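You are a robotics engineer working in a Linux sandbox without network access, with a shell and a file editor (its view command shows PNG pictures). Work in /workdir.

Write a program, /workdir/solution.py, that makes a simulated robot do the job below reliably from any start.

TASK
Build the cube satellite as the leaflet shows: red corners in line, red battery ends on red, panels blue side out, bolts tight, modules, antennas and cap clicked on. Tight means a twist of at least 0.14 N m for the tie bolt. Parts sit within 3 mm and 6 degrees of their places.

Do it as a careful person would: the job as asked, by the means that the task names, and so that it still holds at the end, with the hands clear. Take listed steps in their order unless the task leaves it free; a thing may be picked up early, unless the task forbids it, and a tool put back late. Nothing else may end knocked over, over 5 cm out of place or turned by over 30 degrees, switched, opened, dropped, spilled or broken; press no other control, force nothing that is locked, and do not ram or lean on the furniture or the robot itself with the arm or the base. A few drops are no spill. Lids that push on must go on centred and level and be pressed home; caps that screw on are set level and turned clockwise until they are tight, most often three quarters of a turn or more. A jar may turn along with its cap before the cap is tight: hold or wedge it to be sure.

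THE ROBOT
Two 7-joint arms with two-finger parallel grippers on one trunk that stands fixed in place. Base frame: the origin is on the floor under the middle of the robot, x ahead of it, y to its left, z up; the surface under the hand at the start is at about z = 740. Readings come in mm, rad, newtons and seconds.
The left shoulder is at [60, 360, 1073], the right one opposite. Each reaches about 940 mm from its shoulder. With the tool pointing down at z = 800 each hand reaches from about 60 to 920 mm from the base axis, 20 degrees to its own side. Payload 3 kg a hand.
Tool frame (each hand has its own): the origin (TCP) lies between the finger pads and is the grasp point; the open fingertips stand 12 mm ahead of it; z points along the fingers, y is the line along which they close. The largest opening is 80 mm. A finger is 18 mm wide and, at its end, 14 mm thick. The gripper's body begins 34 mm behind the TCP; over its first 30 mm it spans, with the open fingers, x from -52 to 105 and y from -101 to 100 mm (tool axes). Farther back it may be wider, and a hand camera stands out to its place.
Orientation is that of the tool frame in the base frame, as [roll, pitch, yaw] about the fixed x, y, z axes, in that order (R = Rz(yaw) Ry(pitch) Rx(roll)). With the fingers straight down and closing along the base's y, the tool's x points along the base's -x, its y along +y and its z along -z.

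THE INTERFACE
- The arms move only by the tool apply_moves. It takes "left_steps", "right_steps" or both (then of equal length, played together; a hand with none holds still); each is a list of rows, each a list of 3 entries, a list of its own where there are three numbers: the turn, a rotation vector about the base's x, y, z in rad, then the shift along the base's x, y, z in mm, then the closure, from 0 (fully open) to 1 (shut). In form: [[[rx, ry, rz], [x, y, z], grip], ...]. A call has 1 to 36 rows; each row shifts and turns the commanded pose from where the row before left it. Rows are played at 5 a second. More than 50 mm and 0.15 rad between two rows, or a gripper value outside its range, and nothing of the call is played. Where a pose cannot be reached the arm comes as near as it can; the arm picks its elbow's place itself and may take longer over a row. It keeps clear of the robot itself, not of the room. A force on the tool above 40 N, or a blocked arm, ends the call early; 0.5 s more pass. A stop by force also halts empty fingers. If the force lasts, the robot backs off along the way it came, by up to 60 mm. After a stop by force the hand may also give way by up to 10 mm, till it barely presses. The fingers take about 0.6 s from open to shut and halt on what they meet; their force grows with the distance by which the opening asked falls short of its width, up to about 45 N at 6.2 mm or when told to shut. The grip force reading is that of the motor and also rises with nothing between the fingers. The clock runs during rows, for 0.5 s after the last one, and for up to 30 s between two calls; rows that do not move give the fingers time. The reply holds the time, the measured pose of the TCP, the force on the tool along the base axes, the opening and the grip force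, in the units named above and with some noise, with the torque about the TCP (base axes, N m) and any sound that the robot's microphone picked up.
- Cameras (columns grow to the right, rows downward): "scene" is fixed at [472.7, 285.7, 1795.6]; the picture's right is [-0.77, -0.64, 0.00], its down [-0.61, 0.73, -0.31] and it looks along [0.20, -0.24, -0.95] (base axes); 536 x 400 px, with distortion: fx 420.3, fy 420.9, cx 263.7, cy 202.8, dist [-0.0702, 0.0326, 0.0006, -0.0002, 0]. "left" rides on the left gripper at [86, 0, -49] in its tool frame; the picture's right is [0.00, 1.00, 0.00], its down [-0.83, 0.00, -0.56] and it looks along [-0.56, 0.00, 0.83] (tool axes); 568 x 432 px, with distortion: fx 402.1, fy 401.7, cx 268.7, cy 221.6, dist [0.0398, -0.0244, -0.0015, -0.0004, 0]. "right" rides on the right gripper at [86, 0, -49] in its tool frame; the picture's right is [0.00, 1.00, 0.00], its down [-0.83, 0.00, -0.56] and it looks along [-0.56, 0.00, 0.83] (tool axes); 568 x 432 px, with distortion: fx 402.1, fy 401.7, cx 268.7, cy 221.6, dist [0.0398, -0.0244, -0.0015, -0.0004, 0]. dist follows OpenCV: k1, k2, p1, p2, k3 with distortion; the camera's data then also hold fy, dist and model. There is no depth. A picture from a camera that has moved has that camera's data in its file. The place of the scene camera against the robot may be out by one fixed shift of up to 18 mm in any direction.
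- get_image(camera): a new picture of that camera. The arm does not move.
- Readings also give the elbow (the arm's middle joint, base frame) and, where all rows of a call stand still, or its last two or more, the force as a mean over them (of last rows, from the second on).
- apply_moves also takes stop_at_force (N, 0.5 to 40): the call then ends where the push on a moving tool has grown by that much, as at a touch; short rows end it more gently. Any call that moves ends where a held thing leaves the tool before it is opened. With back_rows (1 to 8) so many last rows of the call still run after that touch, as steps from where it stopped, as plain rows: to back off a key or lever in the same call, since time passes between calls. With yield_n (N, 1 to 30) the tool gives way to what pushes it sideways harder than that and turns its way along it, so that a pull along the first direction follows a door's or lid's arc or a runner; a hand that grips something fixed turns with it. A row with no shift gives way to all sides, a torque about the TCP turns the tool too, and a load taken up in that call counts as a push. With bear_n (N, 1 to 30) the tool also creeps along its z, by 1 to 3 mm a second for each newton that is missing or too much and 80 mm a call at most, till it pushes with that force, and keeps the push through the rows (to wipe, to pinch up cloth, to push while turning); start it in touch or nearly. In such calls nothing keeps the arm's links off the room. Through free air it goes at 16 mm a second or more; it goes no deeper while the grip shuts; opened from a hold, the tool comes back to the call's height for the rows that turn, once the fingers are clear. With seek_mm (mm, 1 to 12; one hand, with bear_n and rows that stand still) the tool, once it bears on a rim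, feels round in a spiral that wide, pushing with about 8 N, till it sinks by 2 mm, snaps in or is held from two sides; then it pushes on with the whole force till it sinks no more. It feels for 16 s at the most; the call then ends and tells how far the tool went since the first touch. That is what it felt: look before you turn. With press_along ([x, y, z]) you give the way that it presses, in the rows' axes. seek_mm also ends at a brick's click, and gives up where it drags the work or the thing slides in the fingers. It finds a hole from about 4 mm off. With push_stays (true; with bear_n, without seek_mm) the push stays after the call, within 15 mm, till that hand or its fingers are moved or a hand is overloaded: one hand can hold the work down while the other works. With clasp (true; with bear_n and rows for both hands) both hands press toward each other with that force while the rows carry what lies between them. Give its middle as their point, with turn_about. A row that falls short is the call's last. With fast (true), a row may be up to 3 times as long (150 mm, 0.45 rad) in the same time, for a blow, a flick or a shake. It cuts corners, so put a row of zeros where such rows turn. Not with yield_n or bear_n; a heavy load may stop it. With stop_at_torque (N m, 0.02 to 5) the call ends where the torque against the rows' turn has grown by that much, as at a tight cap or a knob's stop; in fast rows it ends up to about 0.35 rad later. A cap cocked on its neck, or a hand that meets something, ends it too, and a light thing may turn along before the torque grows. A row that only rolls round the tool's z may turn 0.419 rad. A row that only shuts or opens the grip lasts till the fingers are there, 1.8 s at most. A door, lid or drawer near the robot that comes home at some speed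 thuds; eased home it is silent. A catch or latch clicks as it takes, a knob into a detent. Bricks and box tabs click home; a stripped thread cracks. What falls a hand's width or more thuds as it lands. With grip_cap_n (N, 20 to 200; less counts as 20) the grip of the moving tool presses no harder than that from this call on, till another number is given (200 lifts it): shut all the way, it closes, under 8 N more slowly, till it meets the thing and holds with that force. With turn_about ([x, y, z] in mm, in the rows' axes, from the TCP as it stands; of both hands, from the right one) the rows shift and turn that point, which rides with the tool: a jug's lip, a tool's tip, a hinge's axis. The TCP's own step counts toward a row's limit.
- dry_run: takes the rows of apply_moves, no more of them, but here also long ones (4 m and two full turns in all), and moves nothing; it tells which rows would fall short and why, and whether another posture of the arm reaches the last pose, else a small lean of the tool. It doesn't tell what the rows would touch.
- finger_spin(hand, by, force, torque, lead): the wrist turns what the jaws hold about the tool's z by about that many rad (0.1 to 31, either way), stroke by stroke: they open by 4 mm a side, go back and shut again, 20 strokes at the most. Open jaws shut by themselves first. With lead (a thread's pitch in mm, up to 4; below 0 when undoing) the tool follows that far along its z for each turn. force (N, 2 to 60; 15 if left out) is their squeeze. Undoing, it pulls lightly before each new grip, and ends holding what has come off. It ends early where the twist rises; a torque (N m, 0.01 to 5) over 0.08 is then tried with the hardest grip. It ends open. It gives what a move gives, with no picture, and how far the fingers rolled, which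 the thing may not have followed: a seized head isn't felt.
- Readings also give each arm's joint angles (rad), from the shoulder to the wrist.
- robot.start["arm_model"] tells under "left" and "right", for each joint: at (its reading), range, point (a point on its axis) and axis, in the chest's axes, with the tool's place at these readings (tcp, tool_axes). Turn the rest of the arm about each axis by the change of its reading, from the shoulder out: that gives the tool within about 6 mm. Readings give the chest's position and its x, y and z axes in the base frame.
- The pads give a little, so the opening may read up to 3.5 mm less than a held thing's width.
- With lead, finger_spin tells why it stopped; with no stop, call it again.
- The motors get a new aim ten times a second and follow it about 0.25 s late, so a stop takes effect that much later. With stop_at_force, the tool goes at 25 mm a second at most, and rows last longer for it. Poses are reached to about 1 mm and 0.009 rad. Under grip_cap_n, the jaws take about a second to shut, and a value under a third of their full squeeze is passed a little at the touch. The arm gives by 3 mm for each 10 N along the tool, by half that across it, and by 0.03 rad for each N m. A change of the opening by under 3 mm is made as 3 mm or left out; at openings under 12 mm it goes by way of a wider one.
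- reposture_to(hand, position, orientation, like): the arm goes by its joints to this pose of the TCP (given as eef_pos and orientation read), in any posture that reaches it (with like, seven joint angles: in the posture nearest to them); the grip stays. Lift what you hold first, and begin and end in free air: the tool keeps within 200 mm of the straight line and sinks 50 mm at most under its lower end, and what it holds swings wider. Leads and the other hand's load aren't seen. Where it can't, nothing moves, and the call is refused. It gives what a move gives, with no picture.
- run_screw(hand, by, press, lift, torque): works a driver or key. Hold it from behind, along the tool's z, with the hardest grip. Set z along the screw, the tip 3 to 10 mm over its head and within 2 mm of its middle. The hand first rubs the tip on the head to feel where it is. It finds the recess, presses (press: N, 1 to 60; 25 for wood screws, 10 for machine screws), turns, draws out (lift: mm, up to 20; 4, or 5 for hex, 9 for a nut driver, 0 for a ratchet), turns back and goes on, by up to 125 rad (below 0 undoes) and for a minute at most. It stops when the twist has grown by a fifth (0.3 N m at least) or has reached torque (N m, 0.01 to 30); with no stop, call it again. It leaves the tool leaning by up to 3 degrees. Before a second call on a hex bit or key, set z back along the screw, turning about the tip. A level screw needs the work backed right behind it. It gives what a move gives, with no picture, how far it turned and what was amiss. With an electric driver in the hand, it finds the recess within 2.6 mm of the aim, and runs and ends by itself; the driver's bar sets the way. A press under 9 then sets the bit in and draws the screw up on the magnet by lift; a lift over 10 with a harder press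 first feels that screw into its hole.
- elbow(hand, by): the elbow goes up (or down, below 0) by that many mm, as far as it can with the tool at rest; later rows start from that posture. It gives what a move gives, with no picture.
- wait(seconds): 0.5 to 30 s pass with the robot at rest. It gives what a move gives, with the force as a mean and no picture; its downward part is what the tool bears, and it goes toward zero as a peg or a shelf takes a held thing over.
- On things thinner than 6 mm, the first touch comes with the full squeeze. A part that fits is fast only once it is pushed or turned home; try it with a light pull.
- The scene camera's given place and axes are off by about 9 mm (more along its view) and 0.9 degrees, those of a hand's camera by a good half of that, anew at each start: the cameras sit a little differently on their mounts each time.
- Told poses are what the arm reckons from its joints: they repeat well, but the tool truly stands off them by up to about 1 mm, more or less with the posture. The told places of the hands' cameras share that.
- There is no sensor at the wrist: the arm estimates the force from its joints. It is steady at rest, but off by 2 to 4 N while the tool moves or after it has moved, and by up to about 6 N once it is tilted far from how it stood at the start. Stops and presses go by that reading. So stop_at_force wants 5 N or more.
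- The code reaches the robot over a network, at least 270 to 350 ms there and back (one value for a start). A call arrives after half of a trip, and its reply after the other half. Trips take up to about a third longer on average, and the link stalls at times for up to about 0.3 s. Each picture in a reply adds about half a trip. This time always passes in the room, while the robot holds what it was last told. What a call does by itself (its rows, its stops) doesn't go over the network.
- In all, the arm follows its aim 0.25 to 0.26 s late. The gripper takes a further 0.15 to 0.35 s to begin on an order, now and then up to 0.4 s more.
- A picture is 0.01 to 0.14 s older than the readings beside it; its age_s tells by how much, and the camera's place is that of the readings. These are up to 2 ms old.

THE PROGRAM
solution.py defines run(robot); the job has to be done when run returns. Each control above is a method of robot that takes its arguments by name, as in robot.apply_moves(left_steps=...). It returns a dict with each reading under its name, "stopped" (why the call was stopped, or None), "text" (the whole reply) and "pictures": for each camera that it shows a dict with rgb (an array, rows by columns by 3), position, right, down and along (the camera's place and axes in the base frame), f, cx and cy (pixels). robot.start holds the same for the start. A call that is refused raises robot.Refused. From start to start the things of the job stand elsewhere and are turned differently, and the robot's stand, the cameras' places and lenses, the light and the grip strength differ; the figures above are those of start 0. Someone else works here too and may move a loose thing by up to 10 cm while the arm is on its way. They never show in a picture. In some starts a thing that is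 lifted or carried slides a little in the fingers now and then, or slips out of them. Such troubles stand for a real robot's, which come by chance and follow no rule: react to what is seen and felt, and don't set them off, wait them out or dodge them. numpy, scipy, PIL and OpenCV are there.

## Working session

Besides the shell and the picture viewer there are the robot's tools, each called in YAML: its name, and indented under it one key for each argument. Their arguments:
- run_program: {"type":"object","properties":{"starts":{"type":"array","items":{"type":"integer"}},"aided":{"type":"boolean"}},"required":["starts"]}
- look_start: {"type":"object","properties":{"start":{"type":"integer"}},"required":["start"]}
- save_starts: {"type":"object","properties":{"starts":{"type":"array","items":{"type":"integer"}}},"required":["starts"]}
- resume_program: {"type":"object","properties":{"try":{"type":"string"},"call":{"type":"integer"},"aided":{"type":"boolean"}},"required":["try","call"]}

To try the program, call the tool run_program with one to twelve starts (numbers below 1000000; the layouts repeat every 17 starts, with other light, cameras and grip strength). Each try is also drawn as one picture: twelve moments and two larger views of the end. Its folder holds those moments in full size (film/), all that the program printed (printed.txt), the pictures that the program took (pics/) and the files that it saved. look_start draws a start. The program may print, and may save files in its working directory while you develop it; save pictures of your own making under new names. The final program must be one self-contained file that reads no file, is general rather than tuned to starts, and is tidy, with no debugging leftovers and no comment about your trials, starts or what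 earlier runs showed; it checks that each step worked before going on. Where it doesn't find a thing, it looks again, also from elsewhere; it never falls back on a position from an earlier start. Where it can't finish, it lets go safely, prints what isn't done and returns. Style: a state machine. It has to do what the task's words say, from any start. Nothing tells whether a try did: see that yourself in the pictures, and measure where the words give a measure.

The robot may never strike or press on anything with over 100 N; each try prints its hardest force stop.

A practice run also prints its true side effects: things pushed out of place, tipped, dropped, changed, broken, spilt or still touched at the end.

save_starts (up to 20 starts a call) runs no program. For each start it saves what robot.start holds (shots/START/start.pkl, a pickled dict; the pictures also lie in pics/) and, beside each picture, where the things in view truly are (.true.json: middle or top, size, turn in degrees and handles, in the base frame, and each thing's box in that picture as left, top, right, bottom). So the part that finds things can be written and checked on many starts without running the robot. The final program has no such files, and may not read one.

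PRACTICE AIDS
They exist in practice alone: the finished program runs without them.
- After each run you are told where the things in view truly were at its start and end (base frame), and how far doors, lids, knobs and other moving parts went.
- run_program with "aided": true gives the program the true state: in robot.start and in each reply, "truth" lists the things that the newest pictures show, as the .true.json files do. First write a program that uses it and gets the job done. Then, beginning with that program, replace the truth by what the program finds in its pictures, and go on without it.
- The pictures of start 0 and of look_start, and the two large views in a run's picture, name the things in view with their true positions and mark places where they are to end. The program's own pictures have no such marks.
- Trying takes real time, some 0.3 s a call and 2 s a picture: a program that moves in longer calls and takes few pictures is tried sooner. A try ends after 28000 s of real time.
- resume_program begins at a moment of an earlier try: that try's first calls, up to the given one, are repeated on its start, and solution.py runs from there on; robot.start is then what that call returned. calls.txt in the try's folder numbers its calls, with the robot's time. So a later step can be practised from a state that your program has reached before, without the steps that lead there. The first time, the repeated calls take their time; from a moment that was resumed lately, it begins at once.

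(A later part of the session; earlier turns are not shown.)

run_program:
  starts: [101,102,103,104,105,106,107,108,109,110,111,112]

```text
start 101: the program ran to its end; ended at 1970 s after 584 calls; force stops 0; side effects: none; picture: runs/033_start101/film.png
truly, at the start (base frame, mm): yellow battery deck middle [621.0, 214.0, 757.0], turned -89.0 degrees; green computer deck middle [645.0, 437.0, 757.0], turned -90.0 degrees; blue radio deck middle [877.0, 263.0, 757.0], turned -79.0 degrees; top plate middle [855.0, 443.0, 751.0], turned -58.0 degrees; battery cell middle [609.0, -70.0, 755.0], turned -90.0 degrees; battery cell middle [651.0, -70.0, 755.0], turned -90.0 degrees; solar panel middle [820.0, -124.0, 785.0], turned -90.0 degrees; solar panel middle [820.0, -216.0, 785.0], turned -90.0 degrees; solar panel middle [868.0, -124.0, 785.0], turned -90.0 degrees; solar panel middle [870.0, -216.0, 785.0], turned -90.0 degrees; orange plug in module middle [678.0, -148.0, 750.0], turned -65.0 degrees; purple plug in module middle [605.0, -220.0, 750.0], turned -128.0 degrees; tie bolt middle [730.0, -50.0, 800.0], turned -90.0 degrees; tie bolt middle [730.0, -94.0, 800.0], turned -90.0 degrees; tie bolt middle [730.0, -138.0, 800.0], turned -90.0 degrees; tie bolt middle [730.0, -182.0, 800.0], turned -90.0 degrees
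truly, at the end (base frame, mm): yellow battery deck middle [770.0, 100.0, 779.0], turned -90.0 degrees; green computer deck middle [770.0, 100.0, 807.0], turned -90.0 degrees; blue radio deck middle [770.0, 100.0, 835.0], turned -90.0 degrees; top plate middle [770.0, 100.0, 857.0], turned -90.0 degrees; solar panel middle [770.0, 53.0, 803.0], turned 0.0 degrees; solar panel middle [724.0, 100.0, 803.0], turned -90.0 degrees; tie bolt middle [813.0, 143.0, 812.0], turned 50.0 degrees; tie bolt middle [813.0, 57.0, 812.0], turned -102.0 degrees; tie bolt middle [727.0, 57.0, 812.0], turned 33.0 degrees; tie bolt middle [727.0, 143.0, 812.0], turned 86.0 degrees; whip antenna middle [733.0, 100.0, 890.0], turned 120.0 degrees; whip antenna middle [807.0, 99.0, 890.0], turned 134.0 degrees; lens cap middle [770.0, 100.0, 864.0], turned 145.0 degrees
The satellite is built.
t1970 rt3695 blocked None | mishaps {}

start 102: the program ran to its end; ended at 1782 s after 531 calls; force stops 0; side effects: none; picture: runs/033_start102/film.png
truly, at the start (base frame, mm): yellow battery deck middle [623.0, 272.0, 757.0], turned -95.0 degrees; green computer deck middle [648.0, 419.0, 757.0], turned -77.0 degrees; blue radio deck middle [795.0, 279.0, 757.0], turned -98.0 degrees; top plate middle [797.0, 415.0, 751.0], turned -91.0 degrees; battery cell middle [609.0, -70.0, 755.0], turned -90.0 degrees; battery cell middle [651.0, -70.0, 755.0], turned -90.0 degrees; solar panel middle [820.0, -124.0, 785.0], turned -90.0 degrees; solar panel middle [820.0, -216.0, 785.0], turned -90.0 degrees; solar panel middle [868.0, -124.0, 785.0], turned -90.0 degrees; solar panel middle [870.0, -216.0, 785.0], turned -90.0 degrees; orange plug in module middle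 [688.0, -165.0, 750.0], turned -87.0 degrees; purple plug in module middle [618.0, -215.0, 750.0], turned -113.0 degrees; tie bolt middle [730.0, -50.0, 800.0], turned -90.0 degrees; tie bolt middle [730.0, -94.0, 800.0], turned -90.0 degrees; tie bolt middle [730.0, -138.0, 800.0], turned -90.0 degrees; tie bolt middle [730.0, -182.0, 800.0], turned -90.0 degrees
truly, at the end (base frame, mm): blue radio deck middle [771.0, 100.0, 835.0], turned -90.0 degrees; top plate middle [771.0, 100.0, 857.0], turned -90.0 degrees; tie bolt middle [813.0, 143.0, 812.0], turned 51.0 degrees; tie bolt middle [813.0, 57.0, 812.0], turned -99.0 degrees; whip antenna middle [808.0, 100.0, 890.0], turned 136.0 degrees; lens cap middle [771.0, 100.0, 864.0], turned 156.0 degrees
The satellite is built.
t1782 rt3157 blocked None | mishaps {'top plate:the top plate is not where it was': 1}

start 103: the program ran to its end; ended at 1722 s after 510 calls; force stops 0; side effects: none; picture: runs/033_start103/film.png
truly, at the start (base frame, mm): yellow battery deck middle [636.0, 279.0, 757.0], turned -73.0 degrees; green computer deck middle [681.0, 480.0, 757.0], turned -121.0 degrees; blue radio deck middle [779.0, 287.0, 757.0], turned -112.0 degrees; top plate middle [837.0, 447.0, 751.0], turned -87.0 degrees; battery cell middle [609.0, -70.0, 755.0], turned -90.0 degrees; battery cell middle [651.0, -70.0, 755.0], turned -90.0 degrees; solar panel middle [820.0, -124.0, 785.0], turned -90.0 degrees; solar panel middle [820.0, -216.0, 785.0], turned -90.0 degrees; solar panel middle [868.0, -124.0, 785.0], turned -90.0 degrees; solar panel middle [870.0, -216.0, 785.0], turned -90.0 degrees; orange plug in module middle [663.0, -137.0, 750.0], turned -62.0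 degrees; purple plug in module middle [643.0, -191.0, 750.0], turned -75.0 degrees; tie bolt middle [730.0, -50.0, 800.0], turned -90.0 degrees; tie bolt middle [730.0, -94.0, 800.0], turned -90.0 degrees; tie bolt middle [730.0, -138.0, 800.0], turned -90.0 degrees; tie bolt middle [730.0, -182.0, 800.0], turned -90.0 degrees
truly, at the end (base frame, mm): yellow battery deck middle [770.0, 100.0, 779.0], turned -90.0 degrees; green computer deck middle [771.0, 100.0, 807.0], turned -90.0 degrees; blue radio deck middle [771.0, 100.0, 835.0], turned -90.0 degrees; top plate middle [770.0, 100.0, 857.0], turned -90.0 degrees; solar panel middle [771.0, 53.0, 803.0], turned 0.0 degrees; solar panel middle [724.0, 100.0, 803.0], turned -90.0 degrees; tie bolt middle [813.0, 143.0, 812.0], turned 61.0 degrees; tie bolt middle [813.0, 57.0, 812.0], turned -72.0 degrees; tie bolt middle [727.0, 57.0, 812.0], turned 87.0 degrees; tie bolt middle [727.0, 143.0, 812.0], turned 81.0 degrees; whip antenna middle [733.0, 100.0, 890.0], turned 121.0 degrees; lens cap middle [770.0, 100.0, 864.0], turned -10.0 degrees
The satellite is built.
t1722 rt3297 blocked {'purple': 1} | mishaps {}

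start 104: the program ran to its end; ended at 1807 s after 554 calls; force stops 0; side effects: none; picture: runs/033_start104/film.png
truly, at the start (base frame, mm): yellow battery deck middle [657.0, 238.0, 757.0], turned -68.0 degrees; green computer deck middle [641.0, 462.0, 757.0], turned -70.0 degrees; blue radio deck middle [835.0, 269.0, 757.0], turned -102.0 degrees; top plate middle [798.0, 426.0, 751.0], turned -73.0 degrees; battery cell middle [609.0, -70.0, 755.0], turned -90.0 degrees; battery cell middle [651.0, -70.0, 755.0], turned -90.0 degrees; solar panel middle [820.0, -124.0, 785.0], turned -90.0 degrees; solar panel middle [820.0, -216.0, 785.0], turned -90.0 degrees; solar panel middle [868.0, -124.0, 785.0], turned -90.0 degrees; solar panel middle [870.0, -216.0, 785.0], turned -90.0 degrees; orange plug in module middle [666.0, -190.0, 750.0], turned -108.0 degrees; purple plug in module middle [568.0, -153.0, 750.0], turned -85.0 degrees; tie bolt middle [730.0, -50.0, 800.0], turned -90.0 degrees; tie bolt middle [730.0, -94.0, 800.0], turned -90.0 degrees; tie bolt middle [730.0, -138.0, 800.0], turned -90.0 degrees; tie bolt middle [730.0, -182.0, 800.0], turned -90.0 degrees
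truly, at the end (base frame, mm): yellow battery deck middle [770.0, 100.0, 779.0], turned -90.0 degrees; green computer deck middle [770.0, 100.0, 807.0], turned -90.0 degrees; blue radio deck middle [771.0, 100.0, 835.0], turned -90.0 degrees; top plate middle [771.0, 100.0, 857.0], turned -90.0 degrees; solar panel middle [724.0, 100.0, 803.0], turned -90.0 degrees; tie bolt middle [813.0, 143.0, 812.0], turned 37.0 degrees; tie bolt middle [813.0, 57.0, 812.0], turned -75.0 degrees; tie bolt middle [727.0, 57.0, 812.0], turned 96.0 degrees; tie bolt middle [727.0, 143.0, 812.0], turned 84.0 degrees; whip antenna middle [734.0, 100.0, 890.0], turned -100.0 degrees; whip antenna middle [808.0, 100.0, 890.0], turned 136.0 degrees; lens cap middle [771.0, 100.0, 864.0], turned -73.0 degrees
The satellite is built.
t1807 rt3116 blocked {'antenna': 5} | mishaps {'cell:stopped in row 19 (left hand): the held thing': 1, 'antenna:stopped in row 23 (right hand): the held thin': 1}

start 105: the program ran to its end; ended at 1809 s after 556 calls; force stops 0; side effects: none; picture: runs/033_start105/film.png
truly, at the start (base frame, mm): yellow battery deck middle [619.0, 250.0, 757.0], turned -80.0 degrees; green computer deck middle [643.0, 448.0, 757.0], turned -103.0 degrees; blue radio deck middle [807.0, 290.0, 757.0], turned -111.0 degrees; top plate middle [801.0, 467.0, 751.0], turned -106.0 degrees; battery cell middle [609.0, -70.0, 755.0], turned -90.0 degrees; battery cell middle [651.0, -69.0, 755.0], turned -92.0 degrees; solar panel middle [820.0, -124.0, 785.0], turned -90.0 degrees; solar panel middle [820.0, -216.0, 785.0], turned -90.0 degrees; solar panel middle [868.0, -124.0, 785.0], turned -90.0 degrees; solar panel middle [870.0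, -216.0, 785.0], turned -90.0 degrees; orange plug in module middle [654.0, -171.0, 750.0], turned -62.0 degrees; purple plug in module middle [598.0, -179.0, 750.0], turned -87.0 degrees; tie bolt middle [730.0, -50.0, 800.0], turned -90.0 degrees; tie bolt middle [730.0, -94.0, 800.0], turned -90.0 degrees; tie bolt middle [730.0, -138.0, 800.0], turned -90.0 degrees; tie bolt middle [730.0, -182.0, 800.0], turned -90.0 degrees
truly, at the end (base frame, mm): green computer deck middle [771.0, 100.0, 807.0], turned -90.0 degrees; blue radio deck middle [771.0, 100.0, 835.0], turned -90.0 degrees; top plate middle [771.0, 100.0, 857.0], turned -90.0 degrees; solar panel middle [724.0, 99.0, 803.0], turned -90.0 degrees; tie bolt middle [813.0, 143.0, 812.0], turned 44.0 degrees; tie bolt middle [813.0, 57.0, 812.0], turned -104.0 degrees; tie bolt middle [727.0, 57.0, 812.0], turned 25.0 degrees; tie bolt middle [727.0, 143.0, 812.0], turned 79.0 degrees; whip antenna middle [734.0, 100.0, 890.0], turned 146.0 degrees; whip antenna middle [808.0, 100.0, 890.0], turned 135.0 degrees; lens cap middle [771.0, 100.0, 864.0], turned -37.0 degrees
The satellite is built.
t1809 rt3415 blocked {'orange': 2, 'purple': 1, 'antenna': 1} | mishaps {'cap:the cap is not where it was': 1, 'antenna:stopped in row 23 (right hand): the held thin': 1}

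start 106: the program ran to its end; ended at 1354 s after 399 calls; force stops 0; side effects: none; picture: runs/033_start106/film.png
truly, at the start (base frame, mm): yellow battery deck middle [618.0, 199.0, 757.0], turned -93.0 degrees; green computer deck middle [642.0, 414.0, 757.0], turned -129.0 degrees; blue radio deck middle [822.0, 287.0, 757.0], turned -108.0 degrees; top plate middle [797.0, 463.0, 751.0], turned -102.0 degrees; battery cell middle [609.0, -70.0, 755.0], turned -90.0 degrees; battery cell middle [651.0, -70.0, 755.0], turned -90.0 degrees; solar panel middle [820.0, -124.0, 785.0], turned -90.0 degrees; solar panel middle [820.0, -216.0, 785.0], turned -90.0 degrees; solar panel middle [868.0, -124.0, 785.0], turned -90.0 degrees; solar panel middle [870.0, -216.0, 785.0], turned -90.0 degrees; orange plug in module middle [644.0, -181.0, 750.0], turned -102.0 degrees; purple plug in module middle [577.0, -258.0, 750.0], turned -77.0 degrees; tie bolt middle [730.0, -50.0, 800.0], turned -90.0 degrees; tie bolt middle [730.0, -94.0, 800.0], turned -90.0 degrees; tie bolt middle [730.0, -138.0, 800.0], turned -90.0 degrees; tie bolt middle [730.0, -182.0, 800.0], turned -90.0 degrees
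truly, at the end (base frame, mm): yellow battery deck middle [770.0, 100.0, 779.0], turned -90.0 degrees; green computer deck middle [770.0, 100.0, 807.0], turned -90.0 degrees; blue radio deck middle [770.0, 100.0, 835.0], turned -90.0 degrees; top plate middle [797.0, 463.0, 751.0], turned -102.0 degrees; battery cell middle [741.0, 100.0, 774.0], turned -90.0 degrees; solar panel middle [800.0, -213.0, 756.0], turned -142.0 degrees; solar panel middle [771.0, 146.0, 803.0], turned 180.0 degrees; solar panel middle [871.0, -124.0, 785.0], turned -90.0 degrees; solar panel middle [871.0, -216.0, 785.0], turned -90.0 degrees; purple plug in module middle [744.0, 100.0, 832.0], turned 90.0 degrees; tie bolt middle [730.0, -50.0, 800.0], turned -90.0 degrees; tie bolt middle [730.0, -94.0, 800.0], turned -90.0 degrees; tie bolt middle [730.0, -138.0, 800.0], turned -90.0 degrees; tie bolt middle [730.0, -182.0, 800.0], turned -90.0 degrees; whip antenna middle [730.0, -245.0, 783.0], turned -90.0 degrees; whip antenna middle [730.0, -285.0, 783.0], turned -90.0 degrees
Stopped: no grip takes the panel to its place
Not done: panel, panel, panel, top plate, bolt, bolt, bolt, bolt, cap, antenna, antenna
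t1354 rt2493 blocked None | mishaps {'panel:stopped in row 14 (right hand): the held thin': 1, 'panel:no grip takes the panel to its place': 5}

start 107: the program ran to its end; ended at 1781 s after 520 calls; force stops 0; side effects: none; picture: runs/033_start107/film.png
truly, at the start (base frame, mm): yellow battery deck middle [623.0, 253.0, 757.0], turned -91.0 degrees; green computer deck middle [632.0, 434.0, 757.0], turned -118.0 degrees; blue radio deck middle [750.0, 274.0, 757.0], turned -92.0 degrees; top plate middle [792.0, 446.0, 751.0], turned -89.0 degrees; battery cell middle [609.0, -70.0, 755.0], turned -90.0 degrees; battery cell middle [651.0, -70.0, 755.0], turned -90.0 degrees; solar panel middle [820.0, -124.0, 785.0], turned -90.0 degrees; solar panel middle [820.0, -216.0, 785.0], turned -90.0 degrees; solar panel middle [868.0, -124.0, 785.0], turned -90.0 degrees; solar panel middle [870.0, -216.0, 785.0], turned -90.0 degrees; orange plug in module middle [685.0, -216.0, 750.0], turned -101.0 degrees; purple plug in module middle [656.0, -147.0, 750.0], turned -118.0 degrees; tie bolt middle [730.0, -50.0, 800.0], turned -90.0 degrees; tie bolt middle [730.0, -94.0, 800.0], turned -90.0 degrees; tie bolt middle [730.0, -138.0, 800.0], turned -90.0 degrees; tie bolt middle [730.0, -182.0, 800.0], turned -90.0 degrees
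truly, at the end (base frame, mm): yellow battery deck middle [770.0, 100.0, 779.0], turned -90.0 degrees; green computer deck middle [771.0, 100.0, 807.0], turned -90.0 degrees; blue radio deck middle [771.0, 100.0, 835.0], turned -90.0 degrees; top plate middle [770.0, 100.0, 857.0], turned -90.0 degrees; solar panel middle [770.0, 53.0, 803.0], turned 0.0 degrees; solar panel middle [724.0, 100.0, 803.0], turned -90.0 degrees; tie bolt middle [813.0, 143.0, 812.0], turned 37.0 degrees; tie bolt middle [813.0, 57.0, 812.0], turned -73.0 degrees; tie bolt middle [727.0, 143.0, 812.0], turned 83.0 degrees; tie bolt middle [727.0, 57.0, 812.0], turned 85.0 degrees; whip antenna middle [733.0, 100.0, 890.0], turned 120.0 degrees; whip antenna middle [807.0, 100.0, 890.0], turned 132.0 degrees; lens cap middle [770.0, 100.0, 864.0], turned -180.0 degrees
The satellite is built.
t1781 rt3106 blocked {'antenna': 1} | mishaps {}

start 108: the program ran to its end; ended at 1861 s after 548 calls; force stops 0; side effects: none; picture: runs/033_start108/film.png
truly, at the start (base frame, mm): yellow battery deck middle [648.0, 261.0, 757.0], turned -115.0 degrees; green computer deck middle [645.0, 460.0, 757.0], turned -102.0 degrees; blue radio deck middle [804.0, 275.0, 757.0], turned -105.0 degrees; top plate middle [802.0, 457.0, 751.0], turned -112.0 degrees; battery cell middle [609.0, -70.0, 755.0], turned -90.0 degrees; battery cell middle [651.0, -70.0, 755.0], turned -90.0 degrees; solar panel middle [820.0, -124.0, 785.0], turned -90.0 degrees; solar panel middle [820.0, -216.0, 785.0], turned -90.0 degrees; solar panel middle [868.0, -124.0, 785.0], turned -90.0 degrees; solar panel middle [870.0, -216.0, 785.0], turned -90.0 degrees; orange plug in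 module middle [618.0, -161.0, 750.0], turned -110.0 degrees; purple plug in module middle [668.0, -262.0, 750.0], turned -78.0 degrees; tie bolt middle [730.0, -50.0, 800.0], turned -90.0 degrees; tie bolt middle [730.0, -94.0, 800.0], turned -90.0 degrees; tie bolt middle [730.0, -138.0, 800.0], turned -90.0 degrees; tie bolt middle [730.0, -182.0, 800.0], turned -90.0 degrees
truly, at the end (base frame, mm): yellow battery deck middle [770.0, 100.0, 779.0], turned -90.0 degrees; green computer deck middle [771.0, 100.0, 807.0], turned -90.0 degrees; blue radio deck middle [771.0, 100.0, 835.0], turned -90.0 degrees; top plate middle [771.0, 100.0, 857.0], turned -90.0 degrees; solar panel middle [770.0, 53.0, 803.0], turned 0.0 degrees; solar panel middle [724.0, 99.0, 803.0], turned -90.0 degrees; tie bolt middle [813.0, 143.0, 812.0], turned 42.0 degrees; tie bolt middle [813.0, 57.0, 812.0], turned -98.0 degrees; tie bolt middle [727.0, 143.0, 812.0], turned 72.0 degrees; tie bolt middle [727.0, 57.0, 812.0], turned 23.0 degrees; whip antenna middle [734.0, 100.0, 890.0], turned 121.0 degrees; whip antenna middle [808.0, 100.0, 890.0], turned 135.0 degrees; lens cap middle [771.0, 100.0, 864.0], turned 132.0 degrees
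The satellite is built.
t1861 rt3468 blocked {'purple': 2} | mishaps {'top plate:stopped in row 6 (left hand): the held thing ': 1}

start 109: the program ran to its end; ended at 2251 s after 703 calls; force stops 0; side effects: none; picture: runs/033_start109/film.png
truly, at the start (base frame, mm): yellow battery deck middle [660.0, 297.0, 757.0], turned -66.0 degrees; green computer deck middle [673.0, 433.0, 757.0], turned -91.0 degrees; blue radio deck middle [871.0, 262.0, 757.0], turned -83.0 degrees; top plate middle [852.0, 421.0, 751.0], turned -113.0 degrees; battery cell middle [609.0, -70.0, 755.0], turned -90.0 degrees; battery cell middle [652.0, -66.0, 755.0], turned -90.0 degrees; solar panel middle [820.0, -124.0, 785.0], turned -90.0 degrees; solar panel middle [820.0, -216.0, 785.0], turned -90.0 degrees; solar panel middle [868.0, -124.0, 785.0], turned -90.0 degrees; solar panel middle [870.0, -216.0, 785.0], turned -90.0 degrees; orange plug in module middle [644.0, -184.0, 750.0], turned -90.0 degrees; purple plug in module middle [600.0, -232.0, 750.0], turned -111.0 degrees; tie bolt middle [730.0, -50.0, 800.0], turned -90.0 degrees; tie bolt middle [730.0, -94.0, 800.0], turned -90.0 degrees; tie bolt middle [730.0, -138.0, 800.0], turned -90.0 degrees; tie bolt middle [730.0, -182.0, 800.0], turned -90.0 degrees
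truly, at the end (base frame, mm): green computer deck middle [771.0, 100.0, 807.0], turned -90.0 degrees; blue radio deck middle [771.0, 100.0, 835.0], turned -90.0 degrees; top plate middle [771.0, 100.0, 857.0], turned -90.0 degrees; solar panel middle [771.0, 53.0, 803.0], turned 0.0 degrees; solar panel middle [724.0, 100.0, 803.0], turned -90.0 degrees; tie bolt middle [813.0, 143.0, 812.0], turned 61.0 degrees; tie bolt middle [813.0, 57.0, 812.0], turned -67.0 degrees; tie bolt middle [727.0, 143.0, 812.0], turned 91.0 degrees; tie bolt middle [727.0, 57.0, 812.0], turned 89.0 degrees; whip antenna middle [734.0, 100.0, 890.0], turned 120.0 degrees; whip antenna middle [808.0, 100.0, 890.0], turned 134.0 degrees; lens cap middle [771.0, 100.0, 864.0], turned 102.0 degrees
The satellite is built.
t2250 rt3814 blocked None | mishaps {'blue deck:the blue deck is not in sight': 2}

start 110: the program ran to its end; ended at 1977 s after 618 calls; force stops 0; side effects: none; picture: runs/033_start110/film.png
truly, at the start (base frame, mm): yellow battery deck middle [651.0, 302.0, 757.0], turned -92.0 degrees; green computer deck middle [646.0, 447.0, 757.0], turned -88.0 degrees; blue radio deck middle [789.0, 280.0, 757.0], turned -81.0 degrees; top plate middle [844.0, 417.0, 751.0], turned -109.0 degrees; battery cell middle [609.0, -70.0, 755.0], turned -90.0 degrees; battery cell middle [651.0, -70.0, 755.0], turned -90.0 degrees; solar panel middle [820.0, -124.0, 785.0], turned -90.0 degrees; solar panel middle [820.0, -216.0, 785.0], turned -90.0 degrees; solar panel middle [868.0, -124.0, 785.0], turned -90.0 degrees; solar panel middle [870.0, -216.0, 785.0], turned -90.0 degrees; orange plug in module middle [663.0, -194.0, 750.0], turned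 -70.0 degrees; purple plug in module middle [616.0, -194.0, 750.0], turned -118.0 degrees; tie bolt middle [730.0, -50.0, 800.0], turned -90.0 degrees; tie bolt middle [730.0, -94.0, 800.0], turned -90.0 degrees; tie bolt middle [730.0, -138.0, 800.0], turned -90.0 degrees; tie bolt middle [730.0, -182.0, 800.0], turned -90.0 degrees
truly, at the end (base frame, mm): yellow battery deck middle [770.0, 100.0, 779.0], turned -90.0 degrees; green computer deck middle [770.0, 100.0, 807.0], turned -90.0 degrees; blue radio deck middle [770.0, 100.0, 835.0], turned -90.0 degrees; top plate middle [770.0, 100.0, 857.0], turned -90.0 degrees; solar panel middle [770.0, 146.0, 803.0], turned -180.0 degrees; solar panel middle [723.0, 100.0, 803.0], turned -90.0 degrees; tie bolt middle [813.0, 143.0, 812.0], turned 57.0 degrees; tie bolt middle [813.0, 57.0, 812.0], turned -68.0 degrees; tie bolt middle [727.0, 143.0, 812.0], turned 88.0 degrees; tie bolt middle [727.0, 57.0, 812.0], turned 73.0 degrees; whip antenna middle [733.0, 100.0, 890.0], turned 120.0 degrees; whip antenna middle [807.0, 100.0, 890.0], turned 136.0 degrees; lens cap middle [770.0, 100.0, 864.0], turned -41.0 degrees
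The satellite is built.
t1977 rt3470 blocked {'purple': 5, 'panel': 1} | mishaps {'green deck:stopped in row 5 (left hand): the held thing ': 1, 'blue deck:the blue deck is not where it was': 1, 'purple module:stopped in row 17 (left hand): the held thing': 1}

start 111: the program ran to its end; ended at 1839 s after 565 calls; force stops 0; side effects: none; picture: runs/033_start111/film.png
truly, at the start (base frame, mm): yellow battery deck middle [631.0, 300.0, 757.0], turned -75.0 degrees; green computer deck middle [635.0, 472.0, 757.0], turned -116.0 degrees; blue radio deck middle [775.0, 294.0, 757.0], turned -108.0 degrees; top plate middle [863.0, 459.0, 751.0], turned -88.0 degrees; battery cell middle [609.0, -70.0, 755.0], turned -90.0 degrees; battery cell middle [651.0, -70.0, 755.0], turned -90.0 degrees; solar panel middle [820.0, -124.0, 785.0], turned -90.0 degrees; solar panel middle [820.0, -216.0, 785.0], turned -90.0 degrees; solar panel middle [868.0, -124.0, 785.0], turned -90.0 degrees; solar panel middle [870.0, -216.0, 785.0], turned -90.0 degrees; orange plug in module middle [670.0, -178.0, 750.0], turned -120.0 degrees; purple plug in module middle [577.0, -233.0, 750.0], turned -90.0 degrees; tie bolt middle [730.0, -50.0, 800.0], turned -90.0 degrees; tie bolt middle [730.0, -94.0, 800.0], turned -90.0 degrees; tie bolt middle [730.0, -138.0, 800.0], turned -90.0 degrees; tie bolt middle [730.0, -182.0, 800.0], turned -90.0 degrees
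truly, at the end (base frame, mm): yellow battery deck middle [770.0, 100.0, 779.0], turned -90.0 degrees; green computer deck middle [771.0, 100.0, 807.0], turned -90.0 degrees; blue radio deck middle [771.0, 99.0, 835.0], turned -90.0 degrees; top plate middle [771.0, 99.0, 857.0], turned -90.0 degrees; solar panel middle [771.0, 53.0, 803.0], turned 0.0 degrees; solar panel middle [724.0, 100.0, 803.0], turned -90.0 degrees; tie bolt middle [813.0, 143.0, 812.0], turned 39.0 degrees; tie bolt middle [813.0, 57.0, 812.0], turned -76.0 degrees; tie bolt middle [727.0, 57.0, 812.0], turned 95.0 degrees; tie bolt middle [727.0, 143.0, 812.0], turned 83.0 degrees; whip antenna middle [734.0, 99.0, 890.0], turned 120.0 degrees; whip antenna middle [808.0, 99.0, 890.0], turned 134.0 degrees; lens cap middle [771.0, 99.0, 864.0], turned 112.0 degrees
The satellite is built.
t1838 rt3440 blocked None | mishaps {}

start 112: the program ran to its end; ended at 1844 s after 554 calls; force stops 0; side effects: none; picture: runs/033_start112/film.png
truly, at the start (base frame, mm): yellow battery deck middle [656.0, 300.0, 757.0], turned -74.0 degrees; green computer deck middle [682.0, 449.0, 757.0], turned -98.0 degrees; blue radio deck middle [872.0, 267.0, 757.0], turned -78.0 degrees; top plate middle [822.0, 429.0, 751.0], turned -117.0 degrees; battery cell middle [609.0, -70.0, 755.0], turned -90.0 degrees; battery cell middle [651.0, -69.0, 755.0], turned -88.0 degrees; solar panel middle [820.0, -124.0, 785.0], turned -90.0 degrees; solar panel middle [820.0, -216.0, 785.0], turned -90.0 degrees; solar panel middle [868.0, -124.0, 785.0], turned -90.0 degrees; solar panel middle [870.0, -216.0, 785.0], turned -90.0 degrees; orange plug in module middle [682.0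, -181.0, 750.0], turned -76.0 degrees; purple plug in module middle [632.0, -184.0, 750.0], turned -90.0 degrees; tie bolt middle [730.0, -50.0, 800.0], turned -90.0 degrees; tie bolt middle [730.0, -94.0, 800.0], turned -90.0 degrees; tie bolt middle [730.0, -138.0, 800.0], turned -90.0 degrees; tie bolt middle [730.0, -182.0, 800.0], turned -90.0 degrees
truly, at the end (base frame, mm): blue radio deck middle [770.0, 100.0, 835.0], turned -90.0 degrees; top plate middle [770.0, 100.0, 857.0], turned -90.0 degrees; tie bolt middle [813.0, 143.0, 812.0], turned 42.0 degrees; tie bolt middle [813.0, 57.0, 812.0], turned -76.0 degrees; whip antenna middle [807.0, 100.0, 890.0], turned 134.0 degrees; lens cap middle [770.0, 100.0, 864.0], turned -79.0 degrees
The satellite is built.
t1844 rt3259 blocked {'panel': 2, 'cap': 1} | mishaps {}
```

```bash
cd /workdir; ls; wc -l src/*; ls dev; ls tries 2>/dev/null | tail -20
```

```text
dev
pics
runs
shots
solution.py
src
start0
tmp
   88 src/a_geometry.py
  260 src/b_shapes.py
  389 src/c_vision.py
  155 src/d_arm.py
  185 src/e_parts.py
  253 src/f_world.py
   61 src/g_hands.py
  554 src/h_job.py
 1945 total
a1.py
all.sh
arm0.py
ba1.py
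ba2.py
base.py
build.py
c1.py
c2.py
c3.py
cam.py
crop.py
d1.py
drop.txt
e1.py
e2.py
e3.py
e4.py
e5.py
f1.py
g0.py
g1.py
g2.py
g3.py
h1.py
h2.py
he_left.npy
he_right.npy
hooks.py
i1.py
i2.py
i3.py
i4.py
i5.py
i6.py
i7.py
i8.py
i9.py
ih.py
l1.py
l2.py
lg.py
lo.py
log.py
m1.py
m2.py
mc.py
mk27.py
mock.py
mont.py
nom.py
p1.py
pc.py
r.py
sh.py
sl.py
snap.py
sub.py
t.py
t1.py
t2.py
t3.py
t4.py
t6.py
vis0.py
x1.py
x2.py
x3.py
x4.py
x5.py
x6.py
x7.py
x8.py
x9.py
```

```bash
cd /workdir; cat src/a_geometry.py src/e_parts.py src/g_hands.py
```

```text
"""Builds the cube satellite of the leaflet with two arms and their cameras.

Every thing is a shape of boxes and cylinders. The shapes are fitted to the
pictures, on the table and in the fingers, and grips and ways are planned
against them. The state machine at the end takes each part through
find, pick, carry, set, secure and check. Lengths are in mm.
"""
import contextlib
import functools
import itertools
import re
from collections import Counter, namedtuple

import cv2
import numpy as np
from numpy.linalg import inv, norm
from scipy.ndimage import maximum_filter1d
from scipy.optimize import least_squares
from scipy.spatial.transform import Rotation

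# ---------------------------------------------------------------- geometry

X, Y, UP = np.eye(3)
TABLE = 740.0


def turn(vector):
    return Rotation.from_rotvec(vector).as_matrix()


def turn_of(matrix):
    return Rotation.from_matrix(matrix).as_rotvec()


def pose(point=(0, 0, 0), axes=np.eye(3)):
    result = np.eye(4)
    result[:3, :3], result[:3, 3] = axes, point
    return result


def at(x=0.0, y=0.0, z=0.0, yaw=0.0, pitch=0.0, roll=0.0):
    """A pose from a place and three angles in degrees."""
    angles = Rotation.from_euler('xyz', (roll, pitch, yaw), degrees=True)
    return pose((x, y, z), angles.as_matrix())


def tool(x=0.0, y=0.0, z=0.0, yaw=0.0, lean=0.0):
    """Fingers down. Yaw 0 has the camera behind; a lean raises the camera."""
    return at(x, y, z, yaw, 180 + lean)


def shifted(where, by):
    result = np.array(where)
    result[..., :3, 3] += by
    return result


def placed(where, points):
    return np.asarray(points) @ where[:3, :3].T + where[:3, 3]


def unit(vectors):
    return vectors / (norm(vectors, axis=-1, keepdims=True) + 1e-9)


def nudged(where, twist, frame):
    """The pose after a small shift and turn given in another frame."""
    return frame @ pose(twist[:3], turn(twist[3:])) @ inv(frame) @ where


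def apart(a, b):
    """Distance and angle in degrees between two poses."""
    return (norm(a[:3, 3] - b[:3, 3]),
            np.degrees(norm(turn_of(a[:3, :3].T @ b[:3, :3]))))


def halfway(a, b):
    return pose((a[:3, 3] + b[:3, 3]) / 2, a[:3, :3] @ turn(turn_of(a[:3, :3].T @ b[:3, :3]) / 2))


def tilt_of(where):
    return np.degrees(np.arccos(np.clip(where[..., 2, 2], -1, 1)))


def yaw_of(where):
    return np.degrees(np.arctan2(where[1, 0], where[0, 0]))


# ------------------------------------------------------------------- parts

# hand is the tool's pose in the part's frame. A rough grip lets the part square up between the jaws.
Grip = namedtuple('Grip', 'hand width opening cost rough', defaults=[False])
HALF_TURN = (0, 180)
ANY_TURN = range(0, 360, 15)
# The shut fingers with the lower side of their tips on a point, and the fingers around a bolt's head.
PUSHES = np.array([tool(yaw=yaw, lean=lean) @ at(6 * np.sign(lean), 0, -12)
                   for yaw in ANY_TURN for lean in (0, -8, 8, -14, 14, -20, 20)])
TURNING = np.array([tool(z=114, yaw=yaw, lean=lean) for yaw in ANY_TURN for lean in (0, -2.5, -5)])


def grips(frame, leans, width, opening, cost=0.0, back=None):
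    """Grips that close along the frame's y and lean about it, the camera on either side.

    The fingertips end level with the frame or, given back, the pads are that far behind its origin.
    A raised camera is preferred: it sees best where a part stands over its place.
    """
    result = []
    for yaw, lean in itertools.product(HALF_TURN, leans):
        hand, angle = tool(yaw=yaw, lean=lean), np.radians(lean)
        hand = hand @ at(z=-3.5 - (back or 0))
        if back is None:
            hand = shifted(hand, UP * (8.5 * np.cos(angle) + 8.75 * abs(np.sin(angle))))
        result.append(Grip(frame @ hand, width, opening, cost + (0.4 - lean / 40) * (lean < 0)))
    return result


def rough_grips(shape, where):
    """Grips from above on a small part just as it lies, squarely or not, by its middle or near an end."""
    points, middle, options = placed(where, shape.skin), placed(where, shape.centre), []
    for yaw, along, depth in itertools.product(range(0, 180, 15), (0, -18, 18), (13, 8)):
        frame = at(*middle[:2], max(points[:, 2].max() - depth, TABLE + 2), yaw) @ at(along)
        x, y, z = placed(inv(frame), points).T
        spanned, pinched = y[abs(x) < 9], y[(abs(x) < 9) & (z > 2)]
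        if min(x.max(), -x.min()) > 6 and len(pinched) and np.ptp(pinched) > np.ptp(spanned) - 0.7:
            frame = inv(where) @ frame @ at(0, (spanned.min() + spanned.max()) / 2)
            options.append((round(np.ptp(spanned)), frame, abs(along) / 20 + 8 / depth))
    least = min([width for width, _, _ in options] + [45])
    return [grip._replace(rough=True) for width, frame, cost in options if width < least + 20
            for grip in grips(frame, (0, -15, 15, -30, 30, -42, 42), width, width + 8, cost + (width - least) / 15)]


class Kind:
    """A kind of part: how it is gripped, which turns leave it the same and how it can lie on the table.

    ways_up are pairs of pitch and roll, the usual one first.
    """

    def __init__(self, name, shape, all_grips, turns=(0,), ways_up=((0, 0),), clicks=False):
        self.name, self.shape, self.grips, self.clicks = name, shape, all_grips, clicks
        self.spins = np.array([at(yaw=yaw) for yaw in turns])
        self.is_round = len(turns) > 2
        self.rests = [self.lying(at(pitch=pitch, roll=roll)) for pitch, roll in ways_up]

    def lying(self, where, level=0.0):
        return shifted(where, UP * (level - self.shape.lowest(where)))

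    def levelled(self, where):
        """The same pose; a round part on its side is rolled until its x is level."""
        if not self.is_round or abs(where[2, 2]) > 0.7:
            return where
        x = unit(np.cross(UP, where[:3, 2]))
        return pose(where[:3, 3], np.transpose([x, np.cross(where[:3, 2], x), where[:3, 2]]))

    def unspun(self, where, before):
        """A newly fitted pose; a round part keeps the turn about its axis that it had before."""
        if not self.is_round:
            return where
        return pose(where[:3, 3], turn(np.cross(before[:3, 2], where[:3, 2])) @ before[:3, :3])

    def apart(self, a, b):
        """The shift of the middle from pose b to a and the angle between them, but for the part's symmetry."""
        shift = placed(a, self.shape.centre) - placed(b, self.shape.centre)
        if self.is_round:
            return shift, tilt_of(inv(a) @ b)
        return shift, min(apart(a, b @ spin)[1] for spin in self.spins)


def kinds(shapes):
    slight, any_way = (0, -10, 10, -20, 20), [*range(-180, 180, 10), -25, 25, -35, 35]
    steep = (0, -6, 6, -12, 12, -18, 18, -24, 24, -30, 30, -36, 36, -42, 42)
    sink = grips(at(12, 0, 9.5, 90), slight, 20, 32) + grips(at(20, 0, 12), steep, 36, 39, 1.2)
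    block = grips(at(z=10), any_way, 30, 44, back=6) + grips(at(z=10, yaw=90), any_way, 16, 30, 1.5, back=6.5)
    lying = at(roll=-90) @ at(z=-5.5)
    sides = ((0, 0), (90, 0), (0, 90), (0, 180))
    return {kind.name: kind for kind in (
        Kind('yellow deck', shapes.yellow, grips(at(0, 0, 6.5, 90), slight + (-30, 30), 11.8, 28)),
        Kind('green deck', shapes.green, sink),
        Kind('blue deck', shapes.blue, sink),
        Kind('top plate', shapes.top, [grip for yaw in range(-60, 61, 15)
                                       for grip in grips(at(0, 0, 7.2, yaw), steep, 23.6, 40)]),
        Kind('orange module', shapes.orange, block, HALF_TURN, sides, clicks=True),
        Kind('purple module', shapes.purple, block, HALF_TURN, sides, clicks=True),
        Kind('cell', shapes.cell, grips(lying @ at(yaw=90), slight, 18, 30) + grips(lying, (0,), 64, 74, 0.5),
             ANY_TURN, ((0, 90),)),
        Kind('panel', shapes.panel, grips(at(z=71), steep, 70.4, 77, back=0) + grips(at(0, 0, 60, 90), steep, 2, 14, 0.5)),
        Kind('bolt', shapes.bolt, grips(at(z=98.5), steep[:9], 19.4, 30)
             + grips(at(z=105.5), (-40, 40), 19.4, 34, 2, back=6), ANY_TURN, ((0, 0), (0, 86))),
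        Kind('cap', shapes.cap, grips(at(z=8), any_way, 29, 44, back=5.5), ANY_TURN,
             ((0, 0), (0, 180), (0, 90)), clicks=True),
        Kind('antenna', shapes.antenna, grips(at(z=37), steep[:11], 4, 22)
             + grips(at(z=11), (-44, 44), 13.4, 24, 2, back=9), ANY_TURN, ((0, 0), (0, 90)), clicks=True))}


class Thing:
    """A part, a holder or the jig. Its pose is None while it is held or not found."""

    def __init__(self, name, shape, kind=None):
        self.name, self.shape, self.kind = name, shape, kind
        self.pose = self.last_seen = self.place = None
        self.fast, self.turned = False, 0.0

    def seen_at(self, where):
        self.pose = self.kind.levelled(where) if self.kind else where
        self.last_seen = placed(where, self.shape.centre)


class Place:
    """Where a part can go: seat is its pose in the host's frame, or in the base frame.

    The part begins to enter at mouth, is surely in at inside and is let go at release, all heights above the seat.
    """

    def __init__(self, kind, host, seat, mouth, release=0.0, aside=0.0):
        self.kind, self.host, self.seat = kind, host, seat
        self.mouth, self.release, self.aside = mouth, release, aside
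        self.inside = min((mouth + release) / 2 + 0.6 * kind.clicks, release + 8)
        self.leeway = THREAD + 2 if kind.name == 'bolt' else 1.8

    @property
    def pose(self):
        return self.host.pose @ self.seat if self.host else self.seat

    def above(self, height):
        """The part's pose on its way in."""
        return shifted(self.pose, UP * height + self.aside * self.pose[:3, 0])

    def height_of(self, part):
        """How high a part stands above the seat, or None if it has not entered."""
        shift, angle = self.kind.apart(part.pose, self.pose)
        entered = norm(shift[:2]) < 2.5 + 0.05 * shift[2] and angle < 6 and shift[2] < self.mouth - 1
        return shift[2] if entered else None


class Holder(Thing):
    """A fixture that holds the parts of one kind at the start. play is their freedom in a slot."""

    def __init__(self, name, shape, kind, slots, mouth, release, area, play):
        super().__init__(name, shape)
        self.holds, self.full, self.play = kind, filled(shape, kind.shape, slots, area), play
        self.rest = pose(axes=slots[0][:3, :3])
        self.slots = [[Place(kind, self, pose(slot[:3, 3]) @ at(yaw=yaw) @ self.rest, mouth, release)
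                       for yaw in HALF_TURN] for slot in slots]

    def seat_of(self, part):
        """The pose of the seat in which a part stands, or None."""
        for place in itertools.chain(*self.slots):
            shift, angle = part.kind.apart(part.pose, place.pose)
            if norm(shift) < 8 and angle < 10:
                return part.kind.unspun(place.pose, part.pose)
        return None


def leaflet(jig, parts):
    """The places of the parts, in the order of the leaflet."""
    yellow, green, blue, top, orange, purple, cell, panel, bolt, cap, antenna = (parts[name] for name in (
        'yellow deck', 'green deck', 'blue deck', 'top plate', 'orange module', 'purple module',
        'cell', 'panel', 'bolt', 'cap', 'antenna'))
    storey, socket = at(z=STOREY), at(-26, 0, 3.5)
    return [
        Place(yellow.kind, jig, at(), 5),
        *(Place(cell.kind, yellow, at(29.5 * side, 0, 12, roll=90), 14, 9.5, 1.5 * side) for side in (1, -1)),
        Place(green.kind, yellow, storey, 4.5),
        Place(orange.kind, green, socket, 5.5, 2),
        Place(blue.kind, green, storey, 4.5),
        Place(purple.kind, blue, socket, 5.5, 2),
        *(Place(panel.kind, blue, at(yaw=yaw) @ at(-SLOT, 0, -2 * STOREY), 3 * STOREY, 36)
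          for yaw in (-90, 180, 90, 0)),
        Place(top.kind, blue, storey, 4.5),
        *(Place(bolt.kind, top, at(HOLE * a, HOLE * b, -89), 95, 20) for a, b in CORNERS),
        Place(cap.kind, top, at(z=10), 11.5),
        *(Place(antenna.kind, top, at(x, 0, 6), 8) for x in (PEG, -PEG))]


# ------------------------------------------------------ moving and looking

class Hands:
    """Both arms. One works at a time, while the other waits at its side."""

    def __init__(self, robot, world):
        self.world = world
        self.arms = [Arm(robot, 'left'), Arm(robot, 'right')]

    def park(self, arm):
        if not arm.parked:
            arm.move(*self.world.ground().route(arm, arm.home, None))
            arm.parked = True

    def take_turn(self, arm):
        for other in self.arms:
            if other is not arm:
                self.park(other)
        self.arm = arm

    def travel(self, arm, goal, opening, load=None, step=40):
        self.take_turn(arm)
        arm.parked, arm.opening = False, opening
        ground = self.world.ground()
        if arm.is_wound_up() and not load:
            arm.move(*ground.route(arm, tool(*(arm.shoulder + (540, 0, -20))), None))
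            arm.unwind()
        arm.move(*ground.route(arm, goal, load), step=step)

    def view(self, arm, target, distance, side, lean):
        """A picture of a point from about the wished view, or None where the arm cannot get there."""
        ground, (x, y, _) = self.world.ground(), target - arm.shoulder
        for farther, flatter in sorted(itertools.product(range(5), range(6)), key=sum):
            hand = tool(yaw=np.degrees(np.arctan2(y, x)) + side, lean=lean - 8 * flatter)
            hand = shifted(hand, target - placed(hand @ arm.mount, (0, 0, distance + 25 * farther)))
            if arm.slack(hand) > 12 and arm.strain(hand) < 4 and ground.hand_lift(hand, OPEN, 20, 20) < 0:
                self.travel(arm, hand, OPEN)
                return arm.look()
        return None

    def views_of(self, target, distance, sides=(0, 65, -65)):
        """Yields pictures of a point from several sides."""
        arm = min(self.arms, key=lambda arm: norm(target - arm.shoulder) + 100 * arm.parked)
        for side in sides:
            picture = self.view(arm, target, distance, side, 12)
            if picture:
                yield picture

    def sweep(self):
        """Yields pictures of the whole table, each round from another side."""
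        near = ((650, 130), (650, 370), (840, 370), (840, 130))
        wide = ((620, 20), (620, 260), (620, 500), (820, 520), (900, 280), (820, 20))
        for side, spots in ((0, near), (50, wide), (-50, wide)):
            for arm in sorted(self.arms, key=lambda arm: arm.parked):
                for x, y in spots:
                    picture = self.view(arm, np.array([x, arm.sign * y, TABLE]), 310, -side * arm.sign, 10)
                    if picture:
                        yield picture
```

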